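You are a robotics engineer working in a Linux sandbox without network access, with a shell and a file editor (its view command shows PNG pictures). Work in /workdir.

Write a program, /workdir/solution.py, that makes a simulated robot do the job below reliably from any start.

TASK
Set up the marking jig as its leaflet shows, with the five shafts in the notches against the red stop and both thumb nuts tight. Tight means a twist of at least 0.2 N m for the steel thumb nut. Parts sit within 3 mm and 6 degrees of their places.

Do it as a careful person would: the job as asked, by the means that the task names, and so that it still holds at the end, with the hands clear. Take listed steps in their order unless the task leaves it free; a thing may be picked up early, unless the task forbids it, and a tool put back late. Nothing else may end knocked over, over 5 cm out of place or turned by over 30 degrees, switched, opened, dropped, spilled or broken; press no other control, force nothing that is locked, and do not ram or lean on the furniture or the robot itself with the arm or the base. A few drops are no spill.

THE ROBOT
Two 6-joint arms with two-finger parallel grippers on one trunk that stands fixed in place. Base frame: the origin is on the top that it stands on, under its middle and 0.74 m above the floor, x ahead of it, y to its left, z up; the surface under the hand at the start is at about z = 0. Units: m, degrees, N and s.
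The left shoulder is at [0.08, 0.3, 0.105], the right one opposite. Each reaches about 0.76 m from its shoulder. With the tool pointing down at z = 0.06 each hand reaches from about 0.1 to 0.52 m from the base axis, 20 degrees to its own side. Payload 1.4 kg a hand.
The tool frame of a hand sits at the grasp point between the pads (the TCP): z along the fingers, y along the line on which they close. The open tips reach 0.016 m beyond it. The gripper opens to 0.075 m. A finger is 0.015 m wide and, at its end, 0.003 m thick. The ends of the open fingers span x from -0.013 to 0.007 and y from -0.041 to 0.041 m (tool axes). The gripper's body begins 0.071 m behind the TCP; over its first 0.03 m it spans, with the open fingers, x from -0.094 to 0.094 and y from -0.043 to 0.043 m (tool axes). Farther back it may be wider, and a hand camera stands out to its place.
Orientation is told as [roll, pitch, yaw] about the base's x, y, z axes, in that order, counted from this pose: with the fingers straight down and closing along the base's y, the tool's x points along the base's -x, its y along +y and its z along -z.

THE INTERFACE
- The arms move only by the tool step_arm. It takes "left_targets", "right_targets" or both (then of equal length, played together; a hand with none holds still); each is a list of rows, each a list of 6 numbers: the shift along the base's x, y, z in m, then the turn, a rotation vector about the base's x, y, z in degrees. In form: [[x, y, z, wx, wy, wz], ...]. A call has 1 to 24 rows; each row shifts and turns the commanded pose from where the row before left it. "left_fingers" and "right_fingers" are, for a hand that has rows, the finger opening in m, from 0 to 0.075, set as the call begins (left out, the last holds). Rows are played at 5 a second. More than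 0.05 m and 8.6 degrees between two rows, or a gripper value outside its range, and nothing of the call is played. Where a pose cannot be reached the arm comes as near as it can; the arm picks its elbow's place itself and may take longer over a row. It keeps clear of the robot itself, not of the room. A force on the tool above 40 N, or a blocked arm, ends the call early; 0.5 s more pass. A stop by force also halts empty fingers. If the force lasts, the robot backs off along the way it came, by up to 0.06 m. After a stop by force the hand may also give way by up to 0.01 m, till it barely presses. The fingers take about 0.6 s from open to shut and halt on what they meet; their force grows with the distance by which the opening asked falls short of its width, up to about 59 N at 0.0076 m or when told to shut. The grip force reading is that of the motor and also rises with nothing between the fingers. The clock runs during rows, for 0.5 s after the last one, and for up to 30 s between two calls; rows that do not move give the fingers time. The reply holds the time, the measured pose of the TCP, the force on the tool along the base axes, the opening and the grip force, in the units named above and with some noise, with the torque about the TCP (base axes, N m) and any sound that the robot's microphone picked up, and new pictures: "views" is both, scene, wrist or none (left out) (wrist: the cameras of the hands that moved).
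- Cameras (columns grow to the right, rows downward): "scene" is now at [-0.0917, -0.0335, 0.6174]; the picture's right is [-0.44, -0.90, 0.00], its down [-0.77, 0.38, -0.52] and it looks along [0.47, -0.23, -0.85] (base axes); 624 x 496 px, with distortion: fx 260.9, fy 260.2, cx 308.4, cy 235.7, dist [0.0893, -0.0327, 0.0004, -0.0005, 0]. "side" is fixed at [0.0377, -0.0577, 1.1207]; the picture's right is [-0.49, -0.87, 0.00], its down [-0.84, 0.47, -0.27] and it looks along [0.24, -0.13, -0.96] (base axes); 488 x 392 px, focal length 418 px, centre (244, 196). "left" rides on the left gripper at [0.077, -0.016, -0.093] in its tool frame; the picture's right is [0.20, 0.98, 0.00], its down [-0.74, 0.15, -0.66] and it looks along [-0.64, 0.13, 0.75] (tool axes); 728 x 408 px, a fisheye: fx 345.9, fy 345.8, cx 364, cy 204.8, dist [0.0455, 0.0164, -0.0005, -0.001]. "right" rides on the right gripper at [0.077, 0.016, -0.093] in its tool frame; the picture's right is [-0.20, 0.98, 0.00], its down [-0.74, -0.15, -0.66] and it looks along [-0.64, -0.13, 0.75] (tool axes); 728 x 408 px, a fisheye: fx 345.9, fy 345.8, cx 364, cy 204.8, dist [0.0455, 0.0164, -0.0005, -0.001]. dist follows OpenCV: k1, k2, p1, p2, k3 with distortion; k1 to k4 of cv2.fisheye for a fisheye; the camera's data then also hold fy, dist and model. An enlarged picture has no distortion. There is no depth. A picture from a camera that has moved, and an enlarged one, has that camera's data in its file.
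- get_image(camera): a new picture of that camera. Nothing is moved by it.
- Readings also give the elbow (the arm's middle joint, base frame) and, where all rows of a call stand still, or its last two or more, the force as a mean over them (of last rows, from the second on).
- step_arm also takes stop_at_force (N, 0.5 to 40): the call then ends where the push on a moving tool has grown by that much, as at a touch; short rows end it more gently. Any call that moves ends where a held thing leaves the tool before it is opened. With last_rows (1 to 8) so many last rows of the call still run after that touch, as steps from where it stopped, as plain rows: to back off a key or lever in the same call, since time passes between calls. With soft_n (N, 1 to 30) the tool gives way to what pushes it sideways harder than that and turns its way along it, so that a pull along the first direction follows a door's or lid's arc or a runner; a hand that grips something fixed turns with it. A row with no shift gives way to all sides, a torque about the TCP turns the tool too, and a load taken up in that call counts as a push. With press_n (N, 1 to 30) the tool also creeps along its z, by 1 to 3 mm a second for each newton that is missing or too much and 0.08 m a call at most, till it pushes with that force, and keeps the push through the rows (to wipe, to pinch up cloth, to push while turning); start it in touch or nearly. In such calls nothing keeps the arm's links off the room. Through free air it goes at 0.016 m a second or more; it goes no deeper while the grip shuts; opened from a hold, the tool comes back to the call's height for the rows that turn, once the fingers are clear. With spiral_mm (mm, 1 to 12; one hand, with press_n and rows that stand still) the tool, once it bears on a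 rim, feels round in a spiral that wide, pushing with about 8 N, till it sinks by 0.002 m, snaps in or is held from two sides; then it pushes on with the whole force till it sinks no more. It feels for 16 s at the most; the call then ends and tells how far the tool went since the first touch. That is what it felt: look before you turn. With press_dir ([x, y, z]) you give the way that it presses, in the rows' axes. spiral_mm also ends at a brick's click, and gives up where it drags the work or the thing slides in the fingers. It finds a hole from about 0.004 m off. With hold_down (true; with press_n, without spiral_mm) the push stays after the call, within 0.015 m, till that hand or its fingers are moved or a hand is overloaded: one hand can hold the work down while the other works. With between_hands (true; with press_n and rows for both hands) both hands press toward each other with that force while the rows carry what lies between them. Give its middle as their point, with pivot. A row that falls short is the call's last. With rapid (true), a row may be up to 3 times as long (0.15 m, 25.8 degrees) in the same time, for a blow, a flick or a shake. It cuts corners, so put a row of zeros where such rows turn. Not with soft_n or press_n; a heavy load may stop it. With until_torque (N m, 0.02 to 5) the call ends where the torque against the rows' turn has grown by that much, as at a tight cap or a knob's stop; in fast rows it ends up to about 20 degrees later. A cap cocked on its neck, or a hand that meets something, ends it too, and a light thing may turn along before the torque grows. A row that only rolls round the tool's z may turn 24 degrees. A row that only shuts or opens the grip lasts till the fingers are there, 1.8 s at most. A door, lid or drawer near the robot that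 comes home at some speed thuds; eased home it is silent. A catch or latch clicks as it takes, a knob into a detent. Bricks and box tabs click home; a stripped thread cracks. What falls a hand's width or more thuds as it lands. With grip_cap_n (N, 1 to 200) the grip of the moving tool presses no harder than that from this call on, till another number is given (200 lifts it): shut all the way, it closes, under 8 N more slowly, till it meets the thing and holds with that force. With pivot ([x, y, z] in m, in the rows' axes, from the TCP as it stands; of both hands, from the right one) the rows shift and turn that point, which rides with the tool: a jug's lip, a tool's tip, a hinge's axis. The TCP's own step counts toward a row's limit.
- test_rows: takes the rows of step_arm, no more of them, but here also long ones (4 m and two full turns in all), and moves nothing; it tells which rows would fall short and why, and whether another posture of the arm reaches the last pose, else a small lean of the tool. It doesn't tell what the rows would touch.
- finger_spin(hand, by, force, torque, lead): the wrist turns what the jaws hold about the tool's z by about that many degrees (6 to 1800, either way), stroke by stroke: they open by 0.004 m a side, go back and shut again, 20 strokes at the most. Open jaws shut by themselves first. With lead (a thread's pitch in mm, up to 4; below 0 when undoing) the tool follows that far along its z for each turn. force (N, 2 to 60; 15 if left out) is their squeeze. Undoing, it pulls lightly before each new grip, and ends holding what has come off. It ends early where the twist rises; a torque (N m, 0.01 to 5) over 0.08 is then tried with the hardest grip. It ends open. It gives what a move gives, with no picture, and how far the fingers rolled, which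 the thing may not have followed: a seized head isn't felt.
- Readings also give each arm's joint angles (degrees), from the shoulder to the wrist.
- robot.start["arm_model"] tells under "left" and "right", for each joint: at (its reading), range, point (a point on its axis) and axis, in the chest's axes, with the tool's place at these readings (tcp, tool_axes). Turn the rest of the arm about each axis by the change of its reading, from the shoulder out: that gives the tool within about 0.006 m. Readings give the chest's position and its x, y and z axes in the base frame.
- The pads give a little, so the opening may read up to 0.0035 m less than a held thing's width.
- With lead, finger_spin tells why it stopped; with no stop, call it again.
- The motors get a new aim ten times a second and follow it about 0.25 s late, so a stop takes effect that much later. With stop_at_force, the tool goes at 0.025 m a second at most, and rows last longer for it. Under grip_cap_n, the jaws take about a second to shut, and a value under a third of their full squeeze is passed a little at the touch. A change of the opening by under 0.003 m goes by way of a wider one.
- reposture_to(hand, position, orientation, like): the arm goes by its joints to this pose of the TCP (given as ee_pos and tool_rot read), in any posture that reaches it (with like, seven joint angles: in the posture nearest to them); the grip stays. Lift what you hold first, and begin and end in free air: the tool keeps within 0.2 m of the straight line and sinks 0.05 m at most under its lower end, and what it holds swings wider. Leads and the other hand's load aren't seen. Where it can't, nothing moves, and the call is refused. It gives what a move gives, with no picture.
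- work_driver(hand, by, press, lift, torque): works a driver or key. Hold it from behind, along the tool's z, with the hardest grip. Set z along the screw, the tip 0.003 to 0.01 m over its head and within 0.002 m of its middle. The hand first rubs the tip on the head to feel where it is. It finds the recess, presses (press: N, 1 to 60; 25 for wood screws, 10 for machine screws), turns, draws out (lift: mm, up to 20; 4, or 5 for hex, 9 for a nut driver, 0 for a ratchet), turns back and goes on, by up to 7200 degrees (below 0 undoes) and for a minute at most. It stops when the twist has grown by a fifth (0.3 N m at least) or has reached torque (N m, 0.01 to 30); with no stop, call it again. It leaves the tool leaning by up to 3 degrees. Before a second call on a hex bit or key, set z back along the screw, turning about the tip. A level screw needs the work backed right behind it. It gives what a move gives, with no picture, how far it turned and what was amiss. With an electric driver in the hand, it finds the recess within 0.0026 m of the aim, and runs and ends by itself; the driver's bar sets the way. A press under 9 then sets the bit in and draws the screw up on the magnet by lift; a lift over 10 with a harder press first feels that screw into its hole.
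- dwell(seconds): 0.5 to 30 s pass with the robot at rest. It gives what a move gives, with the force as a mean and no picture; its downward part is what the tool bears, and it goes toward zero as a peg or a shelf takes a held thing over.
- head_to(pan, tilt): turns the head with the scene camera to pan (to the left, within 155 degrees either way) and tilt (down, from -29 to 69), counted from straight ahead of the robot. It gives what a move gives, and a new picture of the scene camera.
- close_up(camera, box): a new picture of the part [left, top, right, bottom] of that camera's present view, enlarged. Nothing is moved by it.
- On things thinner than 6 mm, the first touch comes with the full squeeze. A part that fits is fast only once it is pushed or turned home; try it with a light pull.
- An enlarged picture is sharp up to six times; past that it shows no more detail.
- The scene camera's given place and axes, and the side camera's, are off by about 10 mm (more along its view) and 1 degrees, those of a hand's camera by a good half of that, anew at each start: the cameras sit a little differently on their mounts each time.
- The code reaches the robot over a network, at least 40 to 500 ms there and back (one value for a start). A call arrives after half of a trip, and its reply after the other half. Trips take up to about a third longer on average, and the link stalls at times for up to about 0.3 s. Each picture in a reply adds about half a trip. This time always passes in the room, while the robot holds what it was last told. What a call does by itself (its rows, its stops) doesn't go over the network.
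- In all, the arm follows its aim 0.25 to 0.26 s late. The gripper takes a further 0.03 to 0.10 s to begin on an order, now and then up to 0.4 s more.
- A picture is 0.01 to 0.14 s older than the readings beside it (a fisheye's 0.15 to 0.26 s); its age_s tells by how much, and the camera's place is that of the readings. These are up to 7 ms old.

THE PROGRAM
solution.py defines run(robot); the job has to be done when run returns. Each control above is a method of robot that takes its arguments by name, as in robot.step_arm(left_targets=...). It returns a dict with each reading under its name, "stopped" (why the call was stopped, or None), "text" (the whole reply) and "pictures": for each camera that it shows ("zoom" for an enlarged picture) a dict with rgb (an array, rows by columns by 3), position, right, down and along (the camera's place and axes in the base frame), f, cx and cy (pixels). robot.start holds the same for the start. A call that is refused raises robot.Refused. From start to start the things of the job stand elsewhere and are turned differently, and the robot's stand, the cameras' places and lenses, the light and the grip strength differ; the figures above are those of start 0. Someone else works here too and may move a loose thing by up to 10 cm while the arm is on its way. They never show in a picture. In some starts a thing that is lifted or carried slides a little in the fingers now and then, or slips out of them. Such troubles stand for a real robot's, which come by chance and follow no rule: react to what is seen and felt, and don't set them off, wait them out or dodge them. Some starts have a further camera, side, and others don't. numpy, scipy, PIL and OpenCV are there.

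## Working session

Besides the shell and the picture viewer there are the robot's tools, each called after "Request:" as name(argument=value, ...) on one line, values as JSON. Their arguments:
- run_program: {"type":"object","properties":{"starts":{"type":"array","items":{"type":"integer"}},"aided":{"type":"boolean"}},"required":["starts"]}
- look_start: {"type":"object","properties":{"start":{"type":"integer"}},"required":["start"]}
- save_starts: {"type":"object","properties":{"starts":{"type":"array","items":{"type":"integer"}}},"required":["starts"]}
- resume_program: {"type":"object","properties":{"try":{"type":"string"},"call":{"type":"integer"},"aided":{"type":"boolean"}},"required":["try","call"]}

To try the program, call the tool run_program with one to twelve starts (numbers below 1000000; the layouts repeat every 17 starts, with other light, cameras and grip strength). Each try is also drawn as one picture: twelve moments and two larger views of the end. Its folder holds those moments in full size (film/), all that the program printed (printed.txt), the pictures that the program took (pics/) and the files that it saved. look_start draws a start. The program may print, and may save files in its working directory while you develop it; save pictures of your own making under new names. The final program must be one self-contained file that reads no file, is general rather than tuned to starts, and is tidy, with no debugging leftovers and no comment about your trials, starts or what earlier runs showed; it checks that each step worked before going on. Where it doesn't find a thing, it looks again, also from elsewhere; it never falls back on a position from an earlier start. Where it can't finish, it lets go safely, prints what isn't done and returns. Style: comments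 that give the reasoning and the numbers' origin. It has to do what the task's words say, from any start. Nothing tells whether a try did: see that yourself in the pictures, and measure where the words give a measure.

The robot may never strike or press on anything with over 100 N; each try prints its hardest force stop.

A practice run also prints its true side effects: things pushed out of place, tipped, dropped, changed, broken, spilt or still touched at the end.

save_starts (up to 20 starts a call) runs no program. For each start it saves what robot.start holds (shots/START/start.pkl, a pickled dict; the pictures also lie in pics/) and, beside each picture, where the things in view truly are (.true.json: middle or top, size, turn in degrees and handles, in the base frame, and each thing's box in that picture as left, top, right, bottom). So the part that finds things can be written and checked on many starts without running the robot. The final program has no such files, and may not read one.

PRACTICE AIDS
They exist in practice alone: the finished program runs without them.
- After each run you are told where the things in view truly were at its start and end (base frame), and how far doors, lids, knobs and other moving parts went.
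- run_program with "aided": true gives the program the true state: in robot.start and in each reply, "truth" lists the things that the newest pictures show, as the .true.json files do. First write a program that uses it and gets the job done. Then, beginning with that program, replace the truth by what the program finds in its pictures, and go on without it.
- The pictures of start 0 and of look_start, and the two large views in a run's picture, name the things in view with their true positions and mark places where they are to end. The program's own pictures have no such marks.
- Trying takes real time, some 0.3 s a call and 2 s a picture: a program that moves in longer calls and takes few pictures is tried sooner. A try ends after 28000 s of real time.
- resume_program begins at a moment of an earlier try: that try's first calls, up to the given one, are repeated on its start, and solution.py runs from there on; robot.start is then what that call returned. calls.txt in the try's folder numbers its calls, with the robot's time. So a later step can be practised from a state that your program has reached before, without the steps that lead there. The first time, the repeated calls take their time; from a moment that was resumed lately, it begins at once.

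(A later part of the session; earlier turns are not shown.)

```bash
cd /workdir && sed -n 420,460p src/k_job.py; cat src/j_move.py src/i_plan.py
```

```text
        self.survey()
        if not self.bench.all("plate"):
            self.seek("plate")

    def occupant(self, seat):
        return next((part for part in self.bench.things if part.seat == seat), None)

    def undone(self, seats=SEATS):
        return [seat for seat in seats if not self.occupant(seat) or seat.kind == "nut" and seat not in self.tight]

    def fill(self, seats):
        """Works at the first seat that is not done, till all are or one has had all its attempts."""
        attempts = collections.Counter()
        while self.undone(seats) and attempts[seat := self.undone(seats)[0]] < self.ATTEMPTS:
            attempts[seat] += 1
            self.attempted = []
            try:
                if self.upset:
                    self.recover()
                    self.upset = False
                if self.occupant(seat):
                    self.tighten(self.occupant(seat), seat)
                else:
                    self.carry_out(self.plan(seat), seat)
            except Trouble as trouble:
                print(f"At the {seat.kind}: {trouble}.")
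                self.bench.failures += self.attempted[-1:]
                self.upset = True
        return not self.undone(seats)

    def work(self):
        if self.fill([seat for seat in SEATS if seat.kind not in ("bar", "nut")]):
            for shaft in self.bench.all("shaft"):    # one may have been nudged as the next was laid
                shaft.seat = None
            if self.fill(SEATS):
                self.tight.remove(SEATS[-2])    # the second nut may have eased the first
                self.fill(SEATS)


# ---------------------------------------------------------------------------
# Getting about. One arm works at a time; the other is folded up out of the
# head's view.
# ---------------------------------------------------------------------------

FOLDED = np.array([0, -54, 102, 22, 0, 0]) * DEG
DRAWN_IN = np.array([0, -20, 110, 60, 0, 0]) * DEG    # the hand near its shoulder, a quarter of a metre up


def swivelled(posture, q):
    return np.r_[q[0], posture[1:5], q[5]]


def raised(hand, T, rise):
    """The posture with the tool rise over T. Higher up, the wrist's range makes it lean outward."""
    out = unit((T[:3, 3] - hand.arm.base) * [1, 1, 0])
    for lean in np.arange(0, 80, 2) * DEG:
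        leaning = twisted(T, np.r_[rise * Z - 0.03 * lean * out, lean * np.cross(out, Z)])
        if hand.leeway(leaning)[:4].min() > -2 * DEG:
            break
    return hand.aim(leaning).clip(LOWEST - 3 * DEG, HIGHEST + [0, 0, 0, 3 * DEG, 0, DEG])


def plumb(hand, T, low, high):
    """The postures on the way from low over T to high over it."""
    return [raised(hand, T, rise) for rise in np.linspace(low, high, int(abs(high - low) / 0.025) + 2)]


class Pilot:
    def __init__(self, bench):
        self.bench, self.rig = bench, bench.rig

    @staticmethod
    def outline(hand):
        """Points all over the hand and what it holds, in the tool's frame."""
        points = hand_points(10 * int(hand.width / MM / 10 + 1))
        return np.vstack([points, apply(hand.held.local, hand.held.shape.skin(6 * MM))]) if hand.held else points

    def safest(self, hand, ways):
        """The first of ways that is clear, else the clearest. Each is a way up, across and down.

        Till the hand has seen the bench it keeps farther off.
        """
        doubt = hand.motion(hand.T[:3, 3])[:3]
        margins = (3, 12 if np.trace(doubt @ self.rig.belief.P @ doubt.T) < (12 * MM) ** 2 else 25)
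        terrain, rated = self.bench.terrain(), []
        for up, across, down in ways:
            postures = np.vstack([np.linspace(a, b, int(np.abs(b - a).max() / (2 * DEG)) + 2)
                                  for a, b in itertools.pairwise(up[-1:] + across + down[:1])])
            points = apply(hand.stand @ hand.arm.tool(postures + hand.errors[:6]), self.outline(hand))
            risks = [(terrain.room(points, margin).min(1) < margin * MM).sum() for margin in margins]
            rated.append((risks, up[1:] + across + down))
            if not any(risks):
                break
        return hand.rows(min(rated, key=lambda way: way[0])[1])

    def climb(self, hand, T, height):
        """How far the tool must rise from T for its lowest point to be at height."""
        return max(height - apply(T, self.outline(hand))[:, 2].min(), 0)

    def travel(self, hand, T, rise, opening=None):
        """Up, across at the lowest height that is clear, and down to rise over T."""
        def ways():
            for height in np.arange(0.04, 0.2, 0.02):
                up = plumb(hand, hand.T, 0, self.climb(hand, hand.T, height))
                down = plumb(hand, T, max(self.climb(hand, T, height), rise), rise)
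                yield up, [], down
            for posture in (DRAWN_IN, FOLDED):
                yield up, [swivelled(posture, q) for q in (up[-1], down[0])], down

        self.fold(*[other for other in self.rig.hands if other is not hand])
        if self.folded(hand):
            hand.play(hand.rows([DRAWN_IN]), opening)
        hand.play(self.safest(hand, ways()) + [STILL], opening)

    @staticmethod
    def folded(hand):
        return np.abs(hand.q - FOLDED)[1:].max() < 12 * DEG

    def fold(self, *hands):
        def ways(hand):
            for posture, height in itertools.product((DRAWN_IN, FOLDED), np.arange(0.06, 0.2, 0.02)):
                up = plumb(hand, hand.T, 0, self.climb(hand, hand.T, height))
                yield up, [swivelled(posture, up[-1])], [posture, FOLDED]

        rows = {hand: self.safest(hand, ways(hand)) for hand in hands if not self.folded(hand)}
        if rows:
            self.rig.play(rows)


# ---------------------------------------------------------------------------
# Planning: which hand takes a part, how, and whether it has to be put down on
# the way, to turn it over or to pass it to the other hand.
# ---------------------------------------------------------------------------

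class Grip(NamedTuple):
    width: float     # mm
    spots: list      # the point of the part (x, z) that is held, the point of the pad (x, z) on it, the cost

    @property
    def opening(self):
        return (self.width + 2 * GAP) * MM


DEEP, TIP = (-1, 8), (1, 12)
GRIPS = {
    "dowel": Grip(8, [((0, 10), DEEP, 0), ((0, 12), TIP, 0.4), ((0, 10), (1, 13.5), 1)]),
    "sleeve": Grip(18, [((0, 7), DEEP, 0), ((0, 5), (-1, 9.5), 0.1), ((0, 7), TIP, 0.5)]),
    "nut": Grip(26, [((0, 4), (0, 9), 0), ((0, 3), (0, 11.5), 0.3), ((0, 2), (3, 11.5), 0.5),
                     ((0, 2), (-2, 12), 0.5)]),
    "shaft": Grip(12, [((0, along), (1, depth), (along / 30) ** 2 + 0.2 * (depth - 11.5))
                       for along in (0, 12, 24, 36) for depth in (11.5, 13)]),
    # A long part that is held off its middle tries to turn in the pads.
    "stop": Grip(15, [((along, 3), DEEP, (along / 25) ** 2) for along in (0, -15, 15, -30, 30)]),
    "rail": Grip(16, [((along, height), DEEP, (along / 25) ** 2 + 0.1 * (height + 0.5))
                      for along in (0, -16, 16, -32, 32) for height in (-0.5, 2.5)]),
    "bar": Grip(20, [((along, height), (1, 11.5), (along / 25) ** 2 + 0.3 * height)
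                     for along in (0, -15, 15, -30, 30) for height in (0, 2)]),
}
GAP = 5    # mm between a pad and the part, as the fingers come and go


@functools.cache
def holds(kind):
    """The tool's poses in a part's frame, their costs, and the turns that leave the part as it is."""
    poses, costs = [], []
    for angle, ((x, z), (u, w), cost) in itertools.product(np.arange(-180, 180, 7.5), GRIPS[kind].spots):
        poses.append(pose((x * MM, 0, z * MM)) @ turned(1, angle * DEG) @ DOWN @ pose((-u * MM, 0, -w * MM)))
        costs.append(cost)
    turns = turned(2, np.arange(0, 360, 15 if kind in RODS else 180) * DEG)
    if kind not in ("nut", "rail", "bar"):
        turns = np.concatenate([turns, turns @ turned(0, np.pi)])
    return np.array(poses), np.array(costs), turns


@functools.cache
def hand_points(opening):
    return np.vstack([fingers_shape(opening).skin(5 * MM), SHAPES["palm"].skin(16 * MM),
                      SHAPES["camera"].skin(16 * MM)])


def levelled(kind, T):
    """A rod is the same after any turn about its axis: this turns its y level."""
    return T @ turned(2, np.arctan2(T[2, 1], T[2, 0])) if kind in RODS else T


class Leg(NamedTuple):
    cost: float
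    hand: Hand
    part: Body
    grip: np.ndarray      # the tool's pose in the part's frame
    goal: np.ndarray      # the part's pose when it is let go
    topple: np.ndarray    # how it then moves by itself on the bench; None if the goal is its seat


def sweeps(costs):
    """From the costs at each heading (the last axis but one), the worst on clockwise strokes of 0 to 12 headings."""
    return np.maximum.accumulate([np.roll(costs, steps, -2) for steps in range(13)])


class Planner:
    LEG = 2.0    # what one more leg costs, where a lean of 40 degrees costs 1

    def __init__(self, bench, part):
        self.bench, self.part, self.kind, self.hands = bench, part, part.kind, bench.rig.hands
        self.terrain = bench.terrain(part)

    def rate(self, hand, tools, rise):
        """The cost of each pose of the tool; it must be reached from rise above."""
        costs, width = np.full(len(tools), np.inf), GRIPS[self.kind].width
        # The fingers come straight down, so they must close nearly level.
        some = np.flatnonzero((tools[:, 2, 2] < -np.cos(46 * DEG)) & (np.abs(tools[:, 2, 1]) < np.sin(18 * DEG)))
        q = hand.posture(tools[some])
        leeway = np.minimum(hand.leeway(tools[some]), hand.leeway(shifted(tools[some], rise * Z))).min(1)
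        costs[some] = ((np.arccos(-tools[some, 2, 2].clip(-1, 1)) / (40 * DEG)) ** 2 + 8 * tools[some, 2, 1] ** 2
                       + 0.6 * np.maximum(1 - leeway / (8 * DEG), 0) ** 2 + 0.05 * q[:, 5] ** 2)
        costs[some[leeway < 0]] = np.inf
        # What went wrong once may have been chance. The oftener it did, the more another way is sought.
        costs += 0.25 * sum((np.linalg.norm(tools[:, :3, 3] - T[:3, 3], axis=1) < 25 * MM)
                            & ((tools[:, :3, :3] * T[:3, :3]).sum((1, 2)) > 1 + 2 * np.cos(25 * DEG))
                            for which, T in self.bench.failures if which is hand) ** 2
        corners = np.vstack([fingers_shape(width).hull, SHAPES["palm"].hull, SHAPES["camera"].hull])
        some = np.flatnonzero(costs < np.inf)
        costs[some[self.terrain.room(apply(tools[some], corners), 2).min(1) < 0.9 * MM]] = np.inf
        some = np.flatnonzero(costs < np.inf)
        points = apply(tools[some], hand_points(width + 2 * GAP))
        for margin, cost in ((12, 0.2), (6, 0.8), (2, np.inf)):
            tight = self.terrain.room(points, margin).min(1) < 0.9 * MM
            some, points = some[tight], points[tight]
            costs[some] += cost
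        return costs

    def fits(self, hand, tool):
        """Whether a pose of the tool that has changed a little since it was planned will still do."""
        points = apply(tool, hand_points(GRIPS[self.kind].width + GAP))
        return hand.leeway(tool).min() > -3 * DEG and self.terrain.room(points, -1).min() > -MM

    def table(self, T, rise):
        """The tool's poses on a part at T, by heading and hold, and their costs for each hand."""
        poses, _, turns = holds(self.kind)
        tools = levelled(self.kind, T) @ turns[:, None] @ poses
        return tools, np.array([self.rate(hand, tools.reshape(-1, 4, 4), rise).reshape(tools.shape[:2])
                                for hand in self.hands])

    def options(self, T, rise, turning=False):
        """For each hand and hold, the least cost of holding the part at T, and the tool's pose for that."""
        tools, costs = self.table(T, rise)
        if turning:
            costs = sweeps(costs)[2]
        return costs.min(1), tools[costs.argmin(1), np.arange(tools.shape[1])]

    def stroke(self, T):
        """The hand, its grip and the angle for turning a nut at T."""
        tools, costs = self.table(T, 0)
        # The shorter a stroke, the more of them it takes.
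        costs = sweeps(costs + holds(self.kind)[1])[1:] + 6 / np.arange(1, 13)[:, None, None, None]
        best = np.unravel_index(costs.argmin(), costs.shape)
        if costs[best] == np.inf:
            raise Trouble("no hand can turn the nut")
        return self.hands[best[1]], inverse(T) @ tools[best[2:]], (best[0] + 1) * 15 * DEG

    def spots(self):
        """Free places on the bench: two for both hands and two for each."""
        free = cv2.distanceTransform((self.bench.terrain().maps[0] == 0).astype(np.uint8), cv2.DIST_L2, 5)
        spots = np.array([(x, y, 0) for x in np.arange(0.1, 0.5, 0.01) for y in np.arange(-0.55, 0.5, 0.01)])
        radii = np.array([np.linalg.norm(spots - hand.arm.base, axis=1) for hand in self.hands])
        awkward = np.maximum(np.abs(radii - 0.33) - 0.1, 0)
        room = np.minimum(free[tuple(self.terrain.cells(spots))] * MM, 0.07)
        chosen = []
        for merit in (room - awkward.max(0), room - awkward[0], room - awkward[1]) * 2:
            for spot in chosen:
                merit = np.where(np.linalg.norm(spots - spot, axis=1) < 0.06, -1, merit)
            chosen.append(spots[merit.argmax()])
        return chosen

    def stations(self):
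        """Poses in which the part may be let go on the bench, each with that in which it ends."""
        shape, found = self.part.shape, []
        for spot, (tilt, ends) in itertools.product(self.spots(), RESTS.get(self.kind, [(0, 0)])):
            round_ = self.kind in RODS and tilt % 180 == 0
            for heading in [0] if round_ else range(0, 360 if self.kind == "nut" else 180, 30):
                pair = [turned(2, heading * DEG) @ turned(1, angle * DEG) for angle in (tilt, ends)]
                pair = [shifted(T, spot - apply(T, shape.hull)[:, 2].min() * Z) for T in pair]
                if self.terrain.room(apply(pair[0], shape.skin(6 * MM)), 12).min() > -MM:
                    found.append(pair)
        return found

    def picks(self):
        return self.options(self.part.T, 25 * MM)

    def arrival(self, seat):
        return self.options(self.bench.plate.T @ seat.T, (seat.travel + 8) * MM, seat.kind == "nut")

    def leg(self, drops, onward, topples):
        """The best first leg to one of drops, from where it costs onward to the end."""
        totals = self.picks[0] + holds(self.kind)[1] + np.array([costs for costs, _ in drops]) + onward[:, None, None]
        drop, side, hold = np.unravel_index(totals.argmin(), totals.shape)
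        grip = inverse(self.part.T) @ self.picks[1][side, hold]
        goal = drops[drop][1][side, hold] @ inverse(grip)
        return Leg(totals.min(), self.hands[side], self.part, grip, goal, topples[drop])

    def direct(self, seat):
        return self.leg([self.arrival(seat)], np.zeros(1), [None])

    def roundabout(self, seat=None):
        """The first leg of the cheapest way over up to three stations; with no seat, of the way to any."""
        if self.picks[0].min() == np.inf or not self.stations:
            return Leg(np.inf, None, self.part, None, None, None)
        drops = [self.options(T, 15 * MM) for T, _ in self.stations]
        onward = np.zeros(len(drops))
        if seat:
            again = np.array([drop[0] if np.allclose(T, ends) else self.options(ends, 25 * MM)[0]
                              for drop, (T, ends) in zip(drops, self.stations)]) + holds(self.kind)[1] + self.LEG
            between = np.array([(again + costs).min((1, 2)) for costs, _ in drops]).T
            onward = (again + self.arrival(seat)[0]).min((1, 2))
            for _ in range(2):
                onward = np.minimum(onward, (between + onward).min(1))
        return self.leg(drops, onward, [ends @ inverse(T) for T, ends in self.stations])

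    def aside(self, hand):
        """The leg that puts down what hand holds, however it has come to lie in the fingers."""
        grip, legs = inverse(self.part.local), []
        for T, ends in self.stations:
            goals = T @ holds(self.kind)[2]
            costs = self.rate(hand, goals @ grip, 15 * MM)
            legs.append(Leg(costs.min(), hand, self.part, grip, goals[costs.argmin()], ends @ inverse(T)))
        # Failing all else, it goes down as it hangs.
        spot = min(self.spots(), key=lambda spot: abs(np.linalg.norm(spot - hand.arm.base) - 0.33))
        tool = shifted(turned(2, np.arctan2(*(spot - hand.arm.base)[1::-1])) @ DOWN, spot)
        depth = max(-apply(tool @ self.part.local, self.part.shape.hull)[:, 2].min(), 18 * MM)
        legs.append(Leg(1e3, hand, self.part, grip, shifted(tool, depth * Z) @ self.part.local, np.eye(4)))
        return min(legs, key=lambda leg: leg.cost)


# The tilts at which a rod may be let go, and at which it then ends. A nut's centre of mass lies 2.5 mm off its
# middle, toward the head: it rights itself from 32 degrees, and from under 118 it falls onto hub and rim.
RESTS = {"dowel": [(0, 0), (90, 90)], "sleeve": [(0, 0), (90, 90)], "shaft": [(90, 90)],
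         "nut": [(0, 0), (18, 0), (104, 58), (180, 180)]}
```

```bash
cd /workdir && cat src/h_bench.py
```

```text
# ---------------------------------------------------------------------------
# The bench: what lies on it, and where there is room.
# ---------------------------------------------------------------------------

def disc(radius):
    return cv2.getStructuringElement(cv2.MORPH_ELLIPSE, (2 * radius + 1,) * 2)


class Terrain:
    """The heights over the bench in mm, one cell to the mm; 255 stands for a wall."""
    CORNER, SIZE = np.array([-0.25, -0.95]), np.array([1050, 1750])

    def __init__(self, solids, ground=None):
        self.maps = {0: np.zeros(self.SIZE, np.uint8) if ground is None else ground.copy()}
        for solid in solids:
            for planes, corners in zip(solid.shape.planes, solid.shape.corners):
                self.paint(planes @ inverse(solid.T), *self.cells(apply(solid.T, corners)))

    def cells(self, points):
        return [((points[..., k] - self.CORNER[k]) / MM + 0.5).clip(0, self.SIZE[k] - 1).astype(np.int32)
                for k in (0, 1)]

    def paint(self, planes, i, j):
        window = np.s_[i.min():i.max() + 1, j.min():j.max() + 1]
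        x, y = (index * MM + corner for index, corner in zip(np.ogrid[window], self.CORNER))
        top, bottom = np.inf, -np.inf
        for a, b, c, d in np.unique(planes, axis=0):
            z = -(a * x + b * y + d) / (c if abs(c) > 1e-9 else 1e-9)
            top, bottom = (np.minimum(top, z), bottom) if c > -1e-9 else (top, np.maximum(bottom, z))
        height = np.where(top > bottom, np.rint(top / MM), 0).clip(0, 255).astype(np.uint8)
        self.maps[0][window] = np.maximum(self.maps[0][window], height)

    def room(self, points, margin=0):
        """How high points are over all that lies within margin (mm) of them; a margin below 0 forgives."""
        if margin not in self.maps:
            self.maps[margin] = (cv2.dilate if margin > 0 else cv2.erode)(self.maps[0], disc(abs(margin)))
        heights = self.maps[margin][tuple(self.cells(points))]
        return np.where(heights == 255, -1, points[..., 2] - heights * MM)

    def bears(self, shape, T):
        """Whether a thing can rest at T: what it touches has to lie all around under its middle."""
        points = apply(T, shape.skin(4 * MM))
        touching = (points[self.room(points, 2) < 2.5 * MM, :2] - T[:2, 3]) / MM
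        if not len(touching):
            return False
        return cv2.pointPolygonTest(cv2.convexHull(touching.astype(np.float32)), (0, 0), True) > -4


class Kind(NamedTuple):
    count: int
    colour: str
    turn: int             # degrees about the vertical after which its outline is the same again
    attitudes: tuple      # the ways it may lie: turns about its x and y in degrees, and what they cost


UPRIGHT = ((0, 0, 0),)
KINDS = {    # in the order of the search: large things first, since small ones may lie on them
    "plate": Kind(1, "dark", 180, UPRIGHT),
    "board": Kind(1, "pale", 180, UPRIGHT),
    "rack": Kind(1, "pale", 180, UPRIGHT),
    "leaflet": Kind(2, "pale", 360, UPRIGHT),
    "bar": Kind(1, "brass", 180, UPRIGHT),
    "stop": Kind(1, "red", 180, ((0, 0, 0), (90, 0, 0.03))),
    "rail": Kind(2, "steel", 180, ((0, 0, 0), (90, 0, 0.03), (-90, 0, 0.03))),
    "shaft": Kind(5, "steel", 180, ((0, 90, 0), (0, 78, 0.04), (0, 102, 0.04))),
    "sleeve": Kind(2, "brass", 180, ((0, 0, 0), (0, 90, 0.02))),
    "nut": Kind(2, "steel", 360, ((0, 0, 0), (0, 180, 0), (0, 28, 0.05), (0, 56, 0.02), (0, 90, 0.02),
                                 (0, 122, 0.05), (0, 150, 0.05))),
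    "dowel": Kind(2, "steel", 180, ((0, 0, 0), (0, 90, 0.02))),
}
FIXTURES = ("plate", "board", "rack", "leaflet")
RODS = ("shaft", "sleeve", "nut", "dowel")
SOCKETS = {    # where things are kept: 10 mm deep in holes, over pegs, in the rack's notches
    **{("plate", kind): [seat.T for seat in SEATS if seat.kind == kind] for kind in KINDS},
    ("board", "dowel"): [pose(np.array([x, y, 21]) * MM) for x, y in BOARD_HOLES],
    ("board", "nut"): [pose(np.array([x, y, 23.5]) * MM) for x, y in BOARD_HOLES + [(0, -28), (0, 28)]],
    ("board", "sleeve"): [pose(np.array([x, y, 29.5]) * MM) for x, y in BOARD_HOLES + [(0, -28), (0, 28)]],
    ("rack", "shaft"): [pose(np.array([x, 0, 20]) * MM) @ turned(0, np.pi / 2) for x in NOTCHES],
}
MAST = Solid(SHAPES["mast"], pose())


@functools.cache
def attitudes(kind):
    """The costs and poses in which kind may lie on the bench. From one to the next, its ends move by 4 mm."""
    found, turn_range = [], KINDS[kind].turn * DEG
    for roll, pitch, cost in KINDS[kind].attitudes:
        attitude = turned(1, pitch * DEG) @ turned(0, roll * DEG)
        corners = apply(attitude, SHAPES[kind].hull)
        attitude[2, 3] = 0 if kind in FIXTURES else -corners[:, 2].min()
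        count = int(turn_range * np.linalg.norm(corners[:, :2], axis=1).max() / (4 * MM))
        headings = np.linspace(0, turn_range, count, endpoint=False)
        if kind in RODS and pitch % 180 == 0:
            headings = [0]
        elif kind == "leaflet":    # it faces its reader
            headings = headings[np.cos(headings) > 0.97]
        found += [(cost, turned(2, heading) @ attitude) for heading in headings]
    return found


class Bench:
    def __init__(self, rig):
        self.rig, self.belief = rig, rig.belief
        self.things = []
        self.mistakes = []    # what a near look did not bear out
        self.failures = []    # each hand and pose of the tool at which something went wrong
        self.clutter = np.zeros(Terrain.SIZE, np.uint8)    # the heights of all that has no model

    def all(self, *kinds):
        return [thing for thing in self.things if thing.kind in kinds]

    @property
    def plate(self):
        if not self.all("plate"):
            raise Trouble("the plate is not in sight")
        return self.all("plate")[0]

    @property
    def robot(self):
        return [MAST] + [solid for hand in self.rig.hands for solid in hand.trunk + hand.solids]

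    def but(self, *bodies):
        """All that can hide something, but for these."""
        robot = [solid for hand in self.rig.hands for solid in hand.solids + hand.trunk[1:]]
        return [thing for thing in self.things if thing not in bodies] + robot

    def terrain(self, *without):
        standing = [thing for thing in self.things if thing not in without and thing.parent not in self.rig.hands]
        turrets = [Solid(SHAPES["sweep"], hand.stand @ pose(hand.arm.base)) for hand in self.rig.hands]
        return Terrain(standing + turrets + [MAST], self.clutter)

    @property
    def loose(self):
        return [thing for thing in self.things if thing.kind not in FIXTURES and not thing.seat]

    def on_plate(self, part):
        points = apply(inverse(self.plate.T) @ part.T, part.shape.skin(4 * MM))
        return (np.abs(points[:, :2]) < np.array([118, 63]) * MM).all(1).any()

    def burdens(self, part):
        """The loose things that part would take along if it were lifted."""
        points = apply(part.T, part.shape.skin(3 * MM))
        points = np.vstack([points + rise * MM * Z for rise in (5, 10, 16, 24)])
        return [other for other in self.loose if other is not part and other.at[2] > part.at[2] + MM
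                and np.linalg.norm(other.at - part.at) < other.shape.reach + part.shape.reach
                and other.shape.distance(apply(inverse(other.T), points)).min() < -1.5 * MM]

    def add(self, body, doubt):
        self.things.append(body)
        self.belief.enrol(body, doubt)

    def remove(self, body):
        self.things.remove(body)
        self.belief.drop(body)

    def disbelieve(self, body):
        self.mistakes.append(Body(body.kind, body.T))
        self.remove(body)

    def sight(self, view, body, need=0.6, jump=None):
        """Looks for body near its place. If the picture bears it out, the belief learns from that.

        With jump, a covariance, it may also have slipped or been moved. In a wide search some
        pose always fits by chance, the more so for a small thing, so it has to fit much better.
        """
        doubt, others = self.belief.between(body, view.carrier), self.but(body)
        seen = view.locate(body.shape, body.T, doubt, others)
        if jump is not None and seen.support < 0.85:
            far = view.locate(body.shape, body.T, doubt + jump, others)
            if far.support > max(seen.support + 0.1 + 2 / (far.count + 1), 0.55):
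                self.belief.rehang(body, body.parent, jump)
                seen, doubt = far, doubt + jump
        if seen.support >= need:
            self.belief.learn(body, view.carrier, twist_to(body.T, seen.T), doubt, seen.doubt)
        return seen

    def identify(self, view, nut):
        """From afar a nut looks much the same whichever way up it is. So from near, every way is tried.

        Its faces are circles, which two tilts show alike, so the way believed so far has a lead.
        """
        held = nut.parent is view.carrier
        doubt = self.belief.between(nut, view.carrier) + spread(2 if held else (7, 7, 2), 9)
        ways = [pose(nut.at) @ turned(2, heading * DEG) @ turned(1, tilt * DEG)
                for _, tilt, _ in KINDS["nut"].attitudes for heading in range(0, 360, 30 if tilt % 180 else 360)]
        others, found = self.but(nut), []
        for T in [nut.T] + [T for T in ways if not held or abs(T[:3, 2] @ view.carrier.T[:3, 1]) < 0.3]:
            seen = view.locate(nut.shape, T, doubt, others, tries=2000, keep=2)
            same = seen.T[:3, 2] @ nut.T[:3, 2] > np.cos(12 * DEG)
            found.append((seen.merit - 3 / (seen.count + 1) + (0.09 if held else 0.05) * same, seen.T, same))
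        if DEBUG: DEBUG('identify', found)
        _, T, same = max(found, key=lambda way: way[0])
        if not same:
            nut.T = T
            self.belief.rehang(nut, nut.parent, spread(2, 6))

    def orient(self, view, target):
        """Fixes a hand's camera by what it sees of the bench. False if that is not as it should be.

        One thing alone may fit in a wrong pose, so all are first sought as one rigid scene.
        """
        hand = view.carrier
        near = [thing for thing in self.things if thing is not hand.held and thing.kind != "leaflet"
                and np.linalg.norm(thing.at - hand.T[:3, 3]) < 0.2 + thing.shape.reach]
        votes = {thing: view.samples(thing.shape, thing.T, self.but(thing))[3].sum() for thing in near}
        near = sorted((thing for thing in near if votes[thing] > 6), key=votes.get, reverse=True)
        if sum(votes[thing] for thing in near if thing is not target or thing.kind == "plate") < 25:
            return True
        scenery, largest = view.scenery(near, self.but()), near[0]
        for share in (0, 0.1, 1):    # of its first doubt, which the arm gets back if the scene is not found
            self.belief.loosen(hand, share * np.diag(hand.SIGMAS ** 2))
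            doubt = self.belief.between(largest, hand) + spread(1.2, 0.3)
            seen = view.locate(scenery, largest.T, doubt, [], keep=6)
            fit = view.score(view.edge_maps(3), *view.samples(scenery, seen.T, [])[1:3])
            if DEBUG: DEBUG('orient', share, fit, seen, twist_to(largest.T, seen.T), near)
            if fit > 0.5 and seen.surprise < 3.8 + share:
                self.belief.learn(largest, hand, twist_to(largest.T, seen.T), doubt, seen.doubt)
                for thing in near[:3]:
                    if thing is not target and votes[thing] > 12:
                        self.sight(view, thing, 0.62)
                return True
        return False

    def sketches(self, view, kind, strange):
        """Slides drawings of kind over the pixels of its colour. Returns scores, costs and poses."""
        shape, spec, maps = SHAPES[kind], KINDS[kind], view.edge_maps(4)
        coloured = cv2.dilate(view.colours[spec.colour].astype(np.uint8), disc(4))
        coloured &= 1 - cv2.erode(view.shadow(self.all(kind) + self.robot), disc(8))
        if kind != "leaflet":    # a small thing can lean against the foot of a wall or a leaflet
            coloured &= 1 - cv2.erode(view.colours["vast"] | view.shadow(self.all("leaflet")), np.ones((81, 81)))
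        # Other things lie on a fixture, and the sides of steel mirror the bench.
        filled = coloured | view.colours["other"] & (kind in FIXTURES) | ~view.covered & (kind == "leaflet")
        pixels = np.argwhere(coloured[::4, ::4])[:, ::-1] * 4
        patches = pixels // int(0.26 * view.f) @ [1, 1000]    # within 15 degrees a drawing hardly changes
        found = []
        for patch, (cost, attitude) in itertools.product(np.unique(patches), attitudes(kind)):
            spots = pixels[patches == patch]
            middle = spots.mean(0, keepdims=True)
            T = pose(view.ground(middle, attitude[2, 3])[0], attitude[:3, :3])
            core = view.project(apply(T, shape.core))[0] - middle
            spots = spots[view.read(filled, spots + core[:, None]).mean(0) > (0.8 if kind in FIXTURES else 0.5)]
            if len(spots):
                _, drawing, normals = view.ballot(shape, T, [], 60)
                if not len(drawing):
                    continue
                scores = view.score(maps, drawing + (spots - middle)[:, None], normals) - cost
                # Print is full of edges too, but has no bare bench around it.
                corners = cv2.convexHull((drawing - middle).astype(np.float32))[:, 0]
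                scores -= 0.4 * view.read(strange, spots + (corners + 14 * unit(corners))[:, None]).mean(0)
                best = np.argsort(-scores)[:12]
                found += zip(scores[best], itertools.repeat(cost), view.ground(spots[best], T[2, 3]),
                             itertools.repeat(T[:3, :3]))
        return [(cost, pose(*where)) for _, cost, *where in sorted(found, key=lambda sketch: -sketch[0])[:3000]]

    def guesses(self, view, kind, terrain, strange):
        """Distinct poses in which a thing of this kind may lie, each with its cost and its covariance."""
        taken, guesses, apart = [], [], (25 if kind in FIXTURES else 9) * MM
        for cost, T in self.sketches(view, kind, strange):
            near = [other for other in taken if np.linalg.norm(other[:3, 3] - T[:3, 3]) < apart]
            if len(near) > 2 or any(np.trace(other[:3, :3].T @ T[:3, :3]) > 2.97 for other in near):
                continue
            taken.append(T)
            for rested in [T] if kind in FIXTURES else self.rests(view, kind, T, terrain):
                if cost > 0.03:    # it leans on something
                    doubt = spread((50, 50, 4), 8)
                else:
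                    doubt = spread((50, 50, 1 if rested[2, 3] > T[2, 3] else 0.5),
                                   (3, 3, 5) if kind in RODS else (0.4, 0.4, 3))
                guesses.append((cost, rested, doubt))
                if kind == "plate":
                    guesses.append((cost, rested @ turned(2, np.pi), doubt))
            if len(taken) >= (6 if kind in FIXTURES else 12) * KINDS[kind].count:
                break
        for holder in self.things:
            for T in SOCKETS.get((holder.kind, kind), []):
                guesses.append((-0.12 if kind == "dowel" else -0.03, holder.T @ T, spread((1.5, 1, 0.5), 1)))
        return guesses

    def rests(self, view, kind, T, terrain):
        """The poses on the line of sight to T at which a thing comes to lie on what is there already."""
        rise = (view.T[:3, 3] - T[:3, 3]) / (view.T[2, 3] - T[2, 3])
        poses = shifted(np.tile(T, (45, 1, 1)), np.arange(45)[:, None] * MM * rise)
        free = terrain.room(apply(poses, SHAPES[kind].skin(4 * MM)), -2).min(1) > -0.5 * MM
        return poses[free & np.r_[True, ~free[:-1]]]

    def fit(self, view, kind, T, doubt):
        """The Sighting of a thing that an overview's drawing has put at T."""
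        body = Body(kind, T)
        self.add(body, doubt)
        doubt, others = self.belief.between(body, view.carrier), self.but(body)
        self.remove(body)
        starts = [T]
        if kind in FIXTURES:    # it lies within 4 mm of that line of sight, but the camera's height is unsure
            sight = np.r_[unit(T[:3, 3] - view.T[:3, 3]), 0, 0, 0]
            across = (np.diag([1, 1, 1, 0, 0, 0]) - np.outer(sight, sight)) / (4 * MM) ** 2
            starts = view.search(body.shape, T, np.linalg.inv(np.linalg.inv(doubt) + across), others)[0]
        return max((view.refine(body.shape, start, T, doubt, others, 5) for start in starts),
                   key=lambda seen: seen.merit)

    def discover(self, view, kind):
        """Adds the things of this kind that are still unknown, as far as the overview shows them."""
        shape, terrain, known, fits = SHAPES[kind], self.terrain(), len(self.all(kind)), []
        strange = view.colours["other"] & ~self.explained(view, 3)
        for cost, T, doubt in self.guesses(view, kind, terrain, strange):
            seen = self.fit(view, kind, T, doubt)
            covers = view.shadow([Solid(shape, seen.T)])
            if seen.support < 0.3 or kind != "leaflet" and view.covered[covers > 0].mean() < 0.9:
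                continue
            # A look-alike within some other thing borrows known edges, or has more of that thing around it.
            fresh = view.score(view.edge_maps(4), *view.ballot(shape, seen.T, self.but(), 60)[1:])
            x, y, w, h = cv2.boundingRect(covers)
            window = np.s_[max(y - 9, 0):y + h + 9, max(x - 9, 0):x + w + 9]
            around = cv2.dilate(covers[window], disc(8)) > cv2.dilate(covers[window], disc(4))
            cost += 0.5 * strange[window][around].mean()
            cost += 0.15 * (1 - seen.count / len(view.samples(shape, seen.T, [])[0]))    # for what is hidden
            cost += 0.12 * sum(wrong.kind == kind and misfit(wrong, seen.T) < 7 * MM for wrong in self.mistakes)
            if kind not in FIXTURES and not terrain.bears(shape, seen.T):
                cost += 0.15
            fits.append(((seen.merit + fresh) / 2 - cost, seen, T, doubt, covers > 0))
        for score, seen, T, doubt, covers in sorted(fits, key=lambda fit: -fit[0]):
            twin = view.shadow(self.all(kind))[covers].mean() > 0.35
            if DEBUG and not twin: DEBUG('found', kind, score, seen)
            if score > 0.45 and not twin and len(self.all(kind)) < KINDS[kind].count:
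                body = Body(kind, T)
                self.add(body, doubt)
                before = self.belief.between(body, view.carrier)
                seen = view.refine(shape, seen.T, T, before, self.but(body), 2)
                self.belief.learn(body, view.carrier, twist_to(T, seen.T), before, seen.doubt)
                view.erase(*view.samples(shape, body.T, self.but(body))[1:3])
        if known < len(self.all(kind)) < KINDS[kind].count:    # those just found may have crowded out the rest
            self.discover(view, kind)

    def explained(self, view, rim):
        """The pixels within rim of a known thing, or within 20 mm of the robot, which is known less well."""
        robot = cv2.dilate(view.shadow(self.robot), np.ones((57, 57)))
        return (cv2.dilate(view.shadow(self.things), disc(rim)) | robot) > 0

    def survey(self, view, kinds=KINDS):
        """Checks what is known against an overview, and seeks in it what is missing."""
        for kind in kinds:
            gone = []
            for thing in self.all(kind):
                if not thing.parent:    # what sits in the jig is half hidden; that is checked from near
                    seen = self.sight(view, thing, 0.5, spread((6, 6, 0.3), (0.2, 0.2, 3)))
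                    if seen.support < 0.45 and seen.count > 12:
                        gone.append(thing)
                        self.remove(thing)
            riders = [thing for thing in self.things if thing.parent in gone]
            self.things = [thing for thing in self.things if thing not in riders]
            if len(self.all(kind)) < KINDS[kind].count:
                self.discover(view, kind)
            for rider in riders:
                if self.all(kind):
                    rider.parent = self.all(kind)[0]
                    self.things.append(rider)
                else:
                    self.belief.drop(rider)

    def chart(self, view):
        """Maps all that is not bench and has no model, as high as it could be and still look like this."""
        other = cv2.dilate(view.colours["other"].astype(np.uint8), disc(3)) | ~view.covered
        strange = (view.colours["other"] & ~self.explained(view, 6)).astype(np.uint8)
        strange = cv2.morphologyEx(strange, cv2.MORPH_OPEN, disc(3))
        cells = np.moveaxis(np.indices((*Terrain.SIZE // 5, 1)), 0, -1)[:, :, 0]
        points = (5 * cells + [2, 2, 0]) * MM + [*Terrain.CORNER, 0]
        heights, standing = np.zeros(cells.shape[:2], np.uint8), None
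        for z in range(0, 260, 10):
            pixels = view.project(points + z * MM * Z)[0]
            if z <= 20:    # the sides of a low steel thing do not show, only its top
                heights[view.read(strange, pixels) > 0] = 35
            standing = view.read(strange, pixels) if z == 0 else standing & view.read(other, pixels)
            heights[standing > 0] = min(max(z + 10, 35), 255)
        self.clutter = cv2.dilate(np.kron(heights, np.ones((5, 5), np.uint8)), disc(4))
DEBUG = None
```

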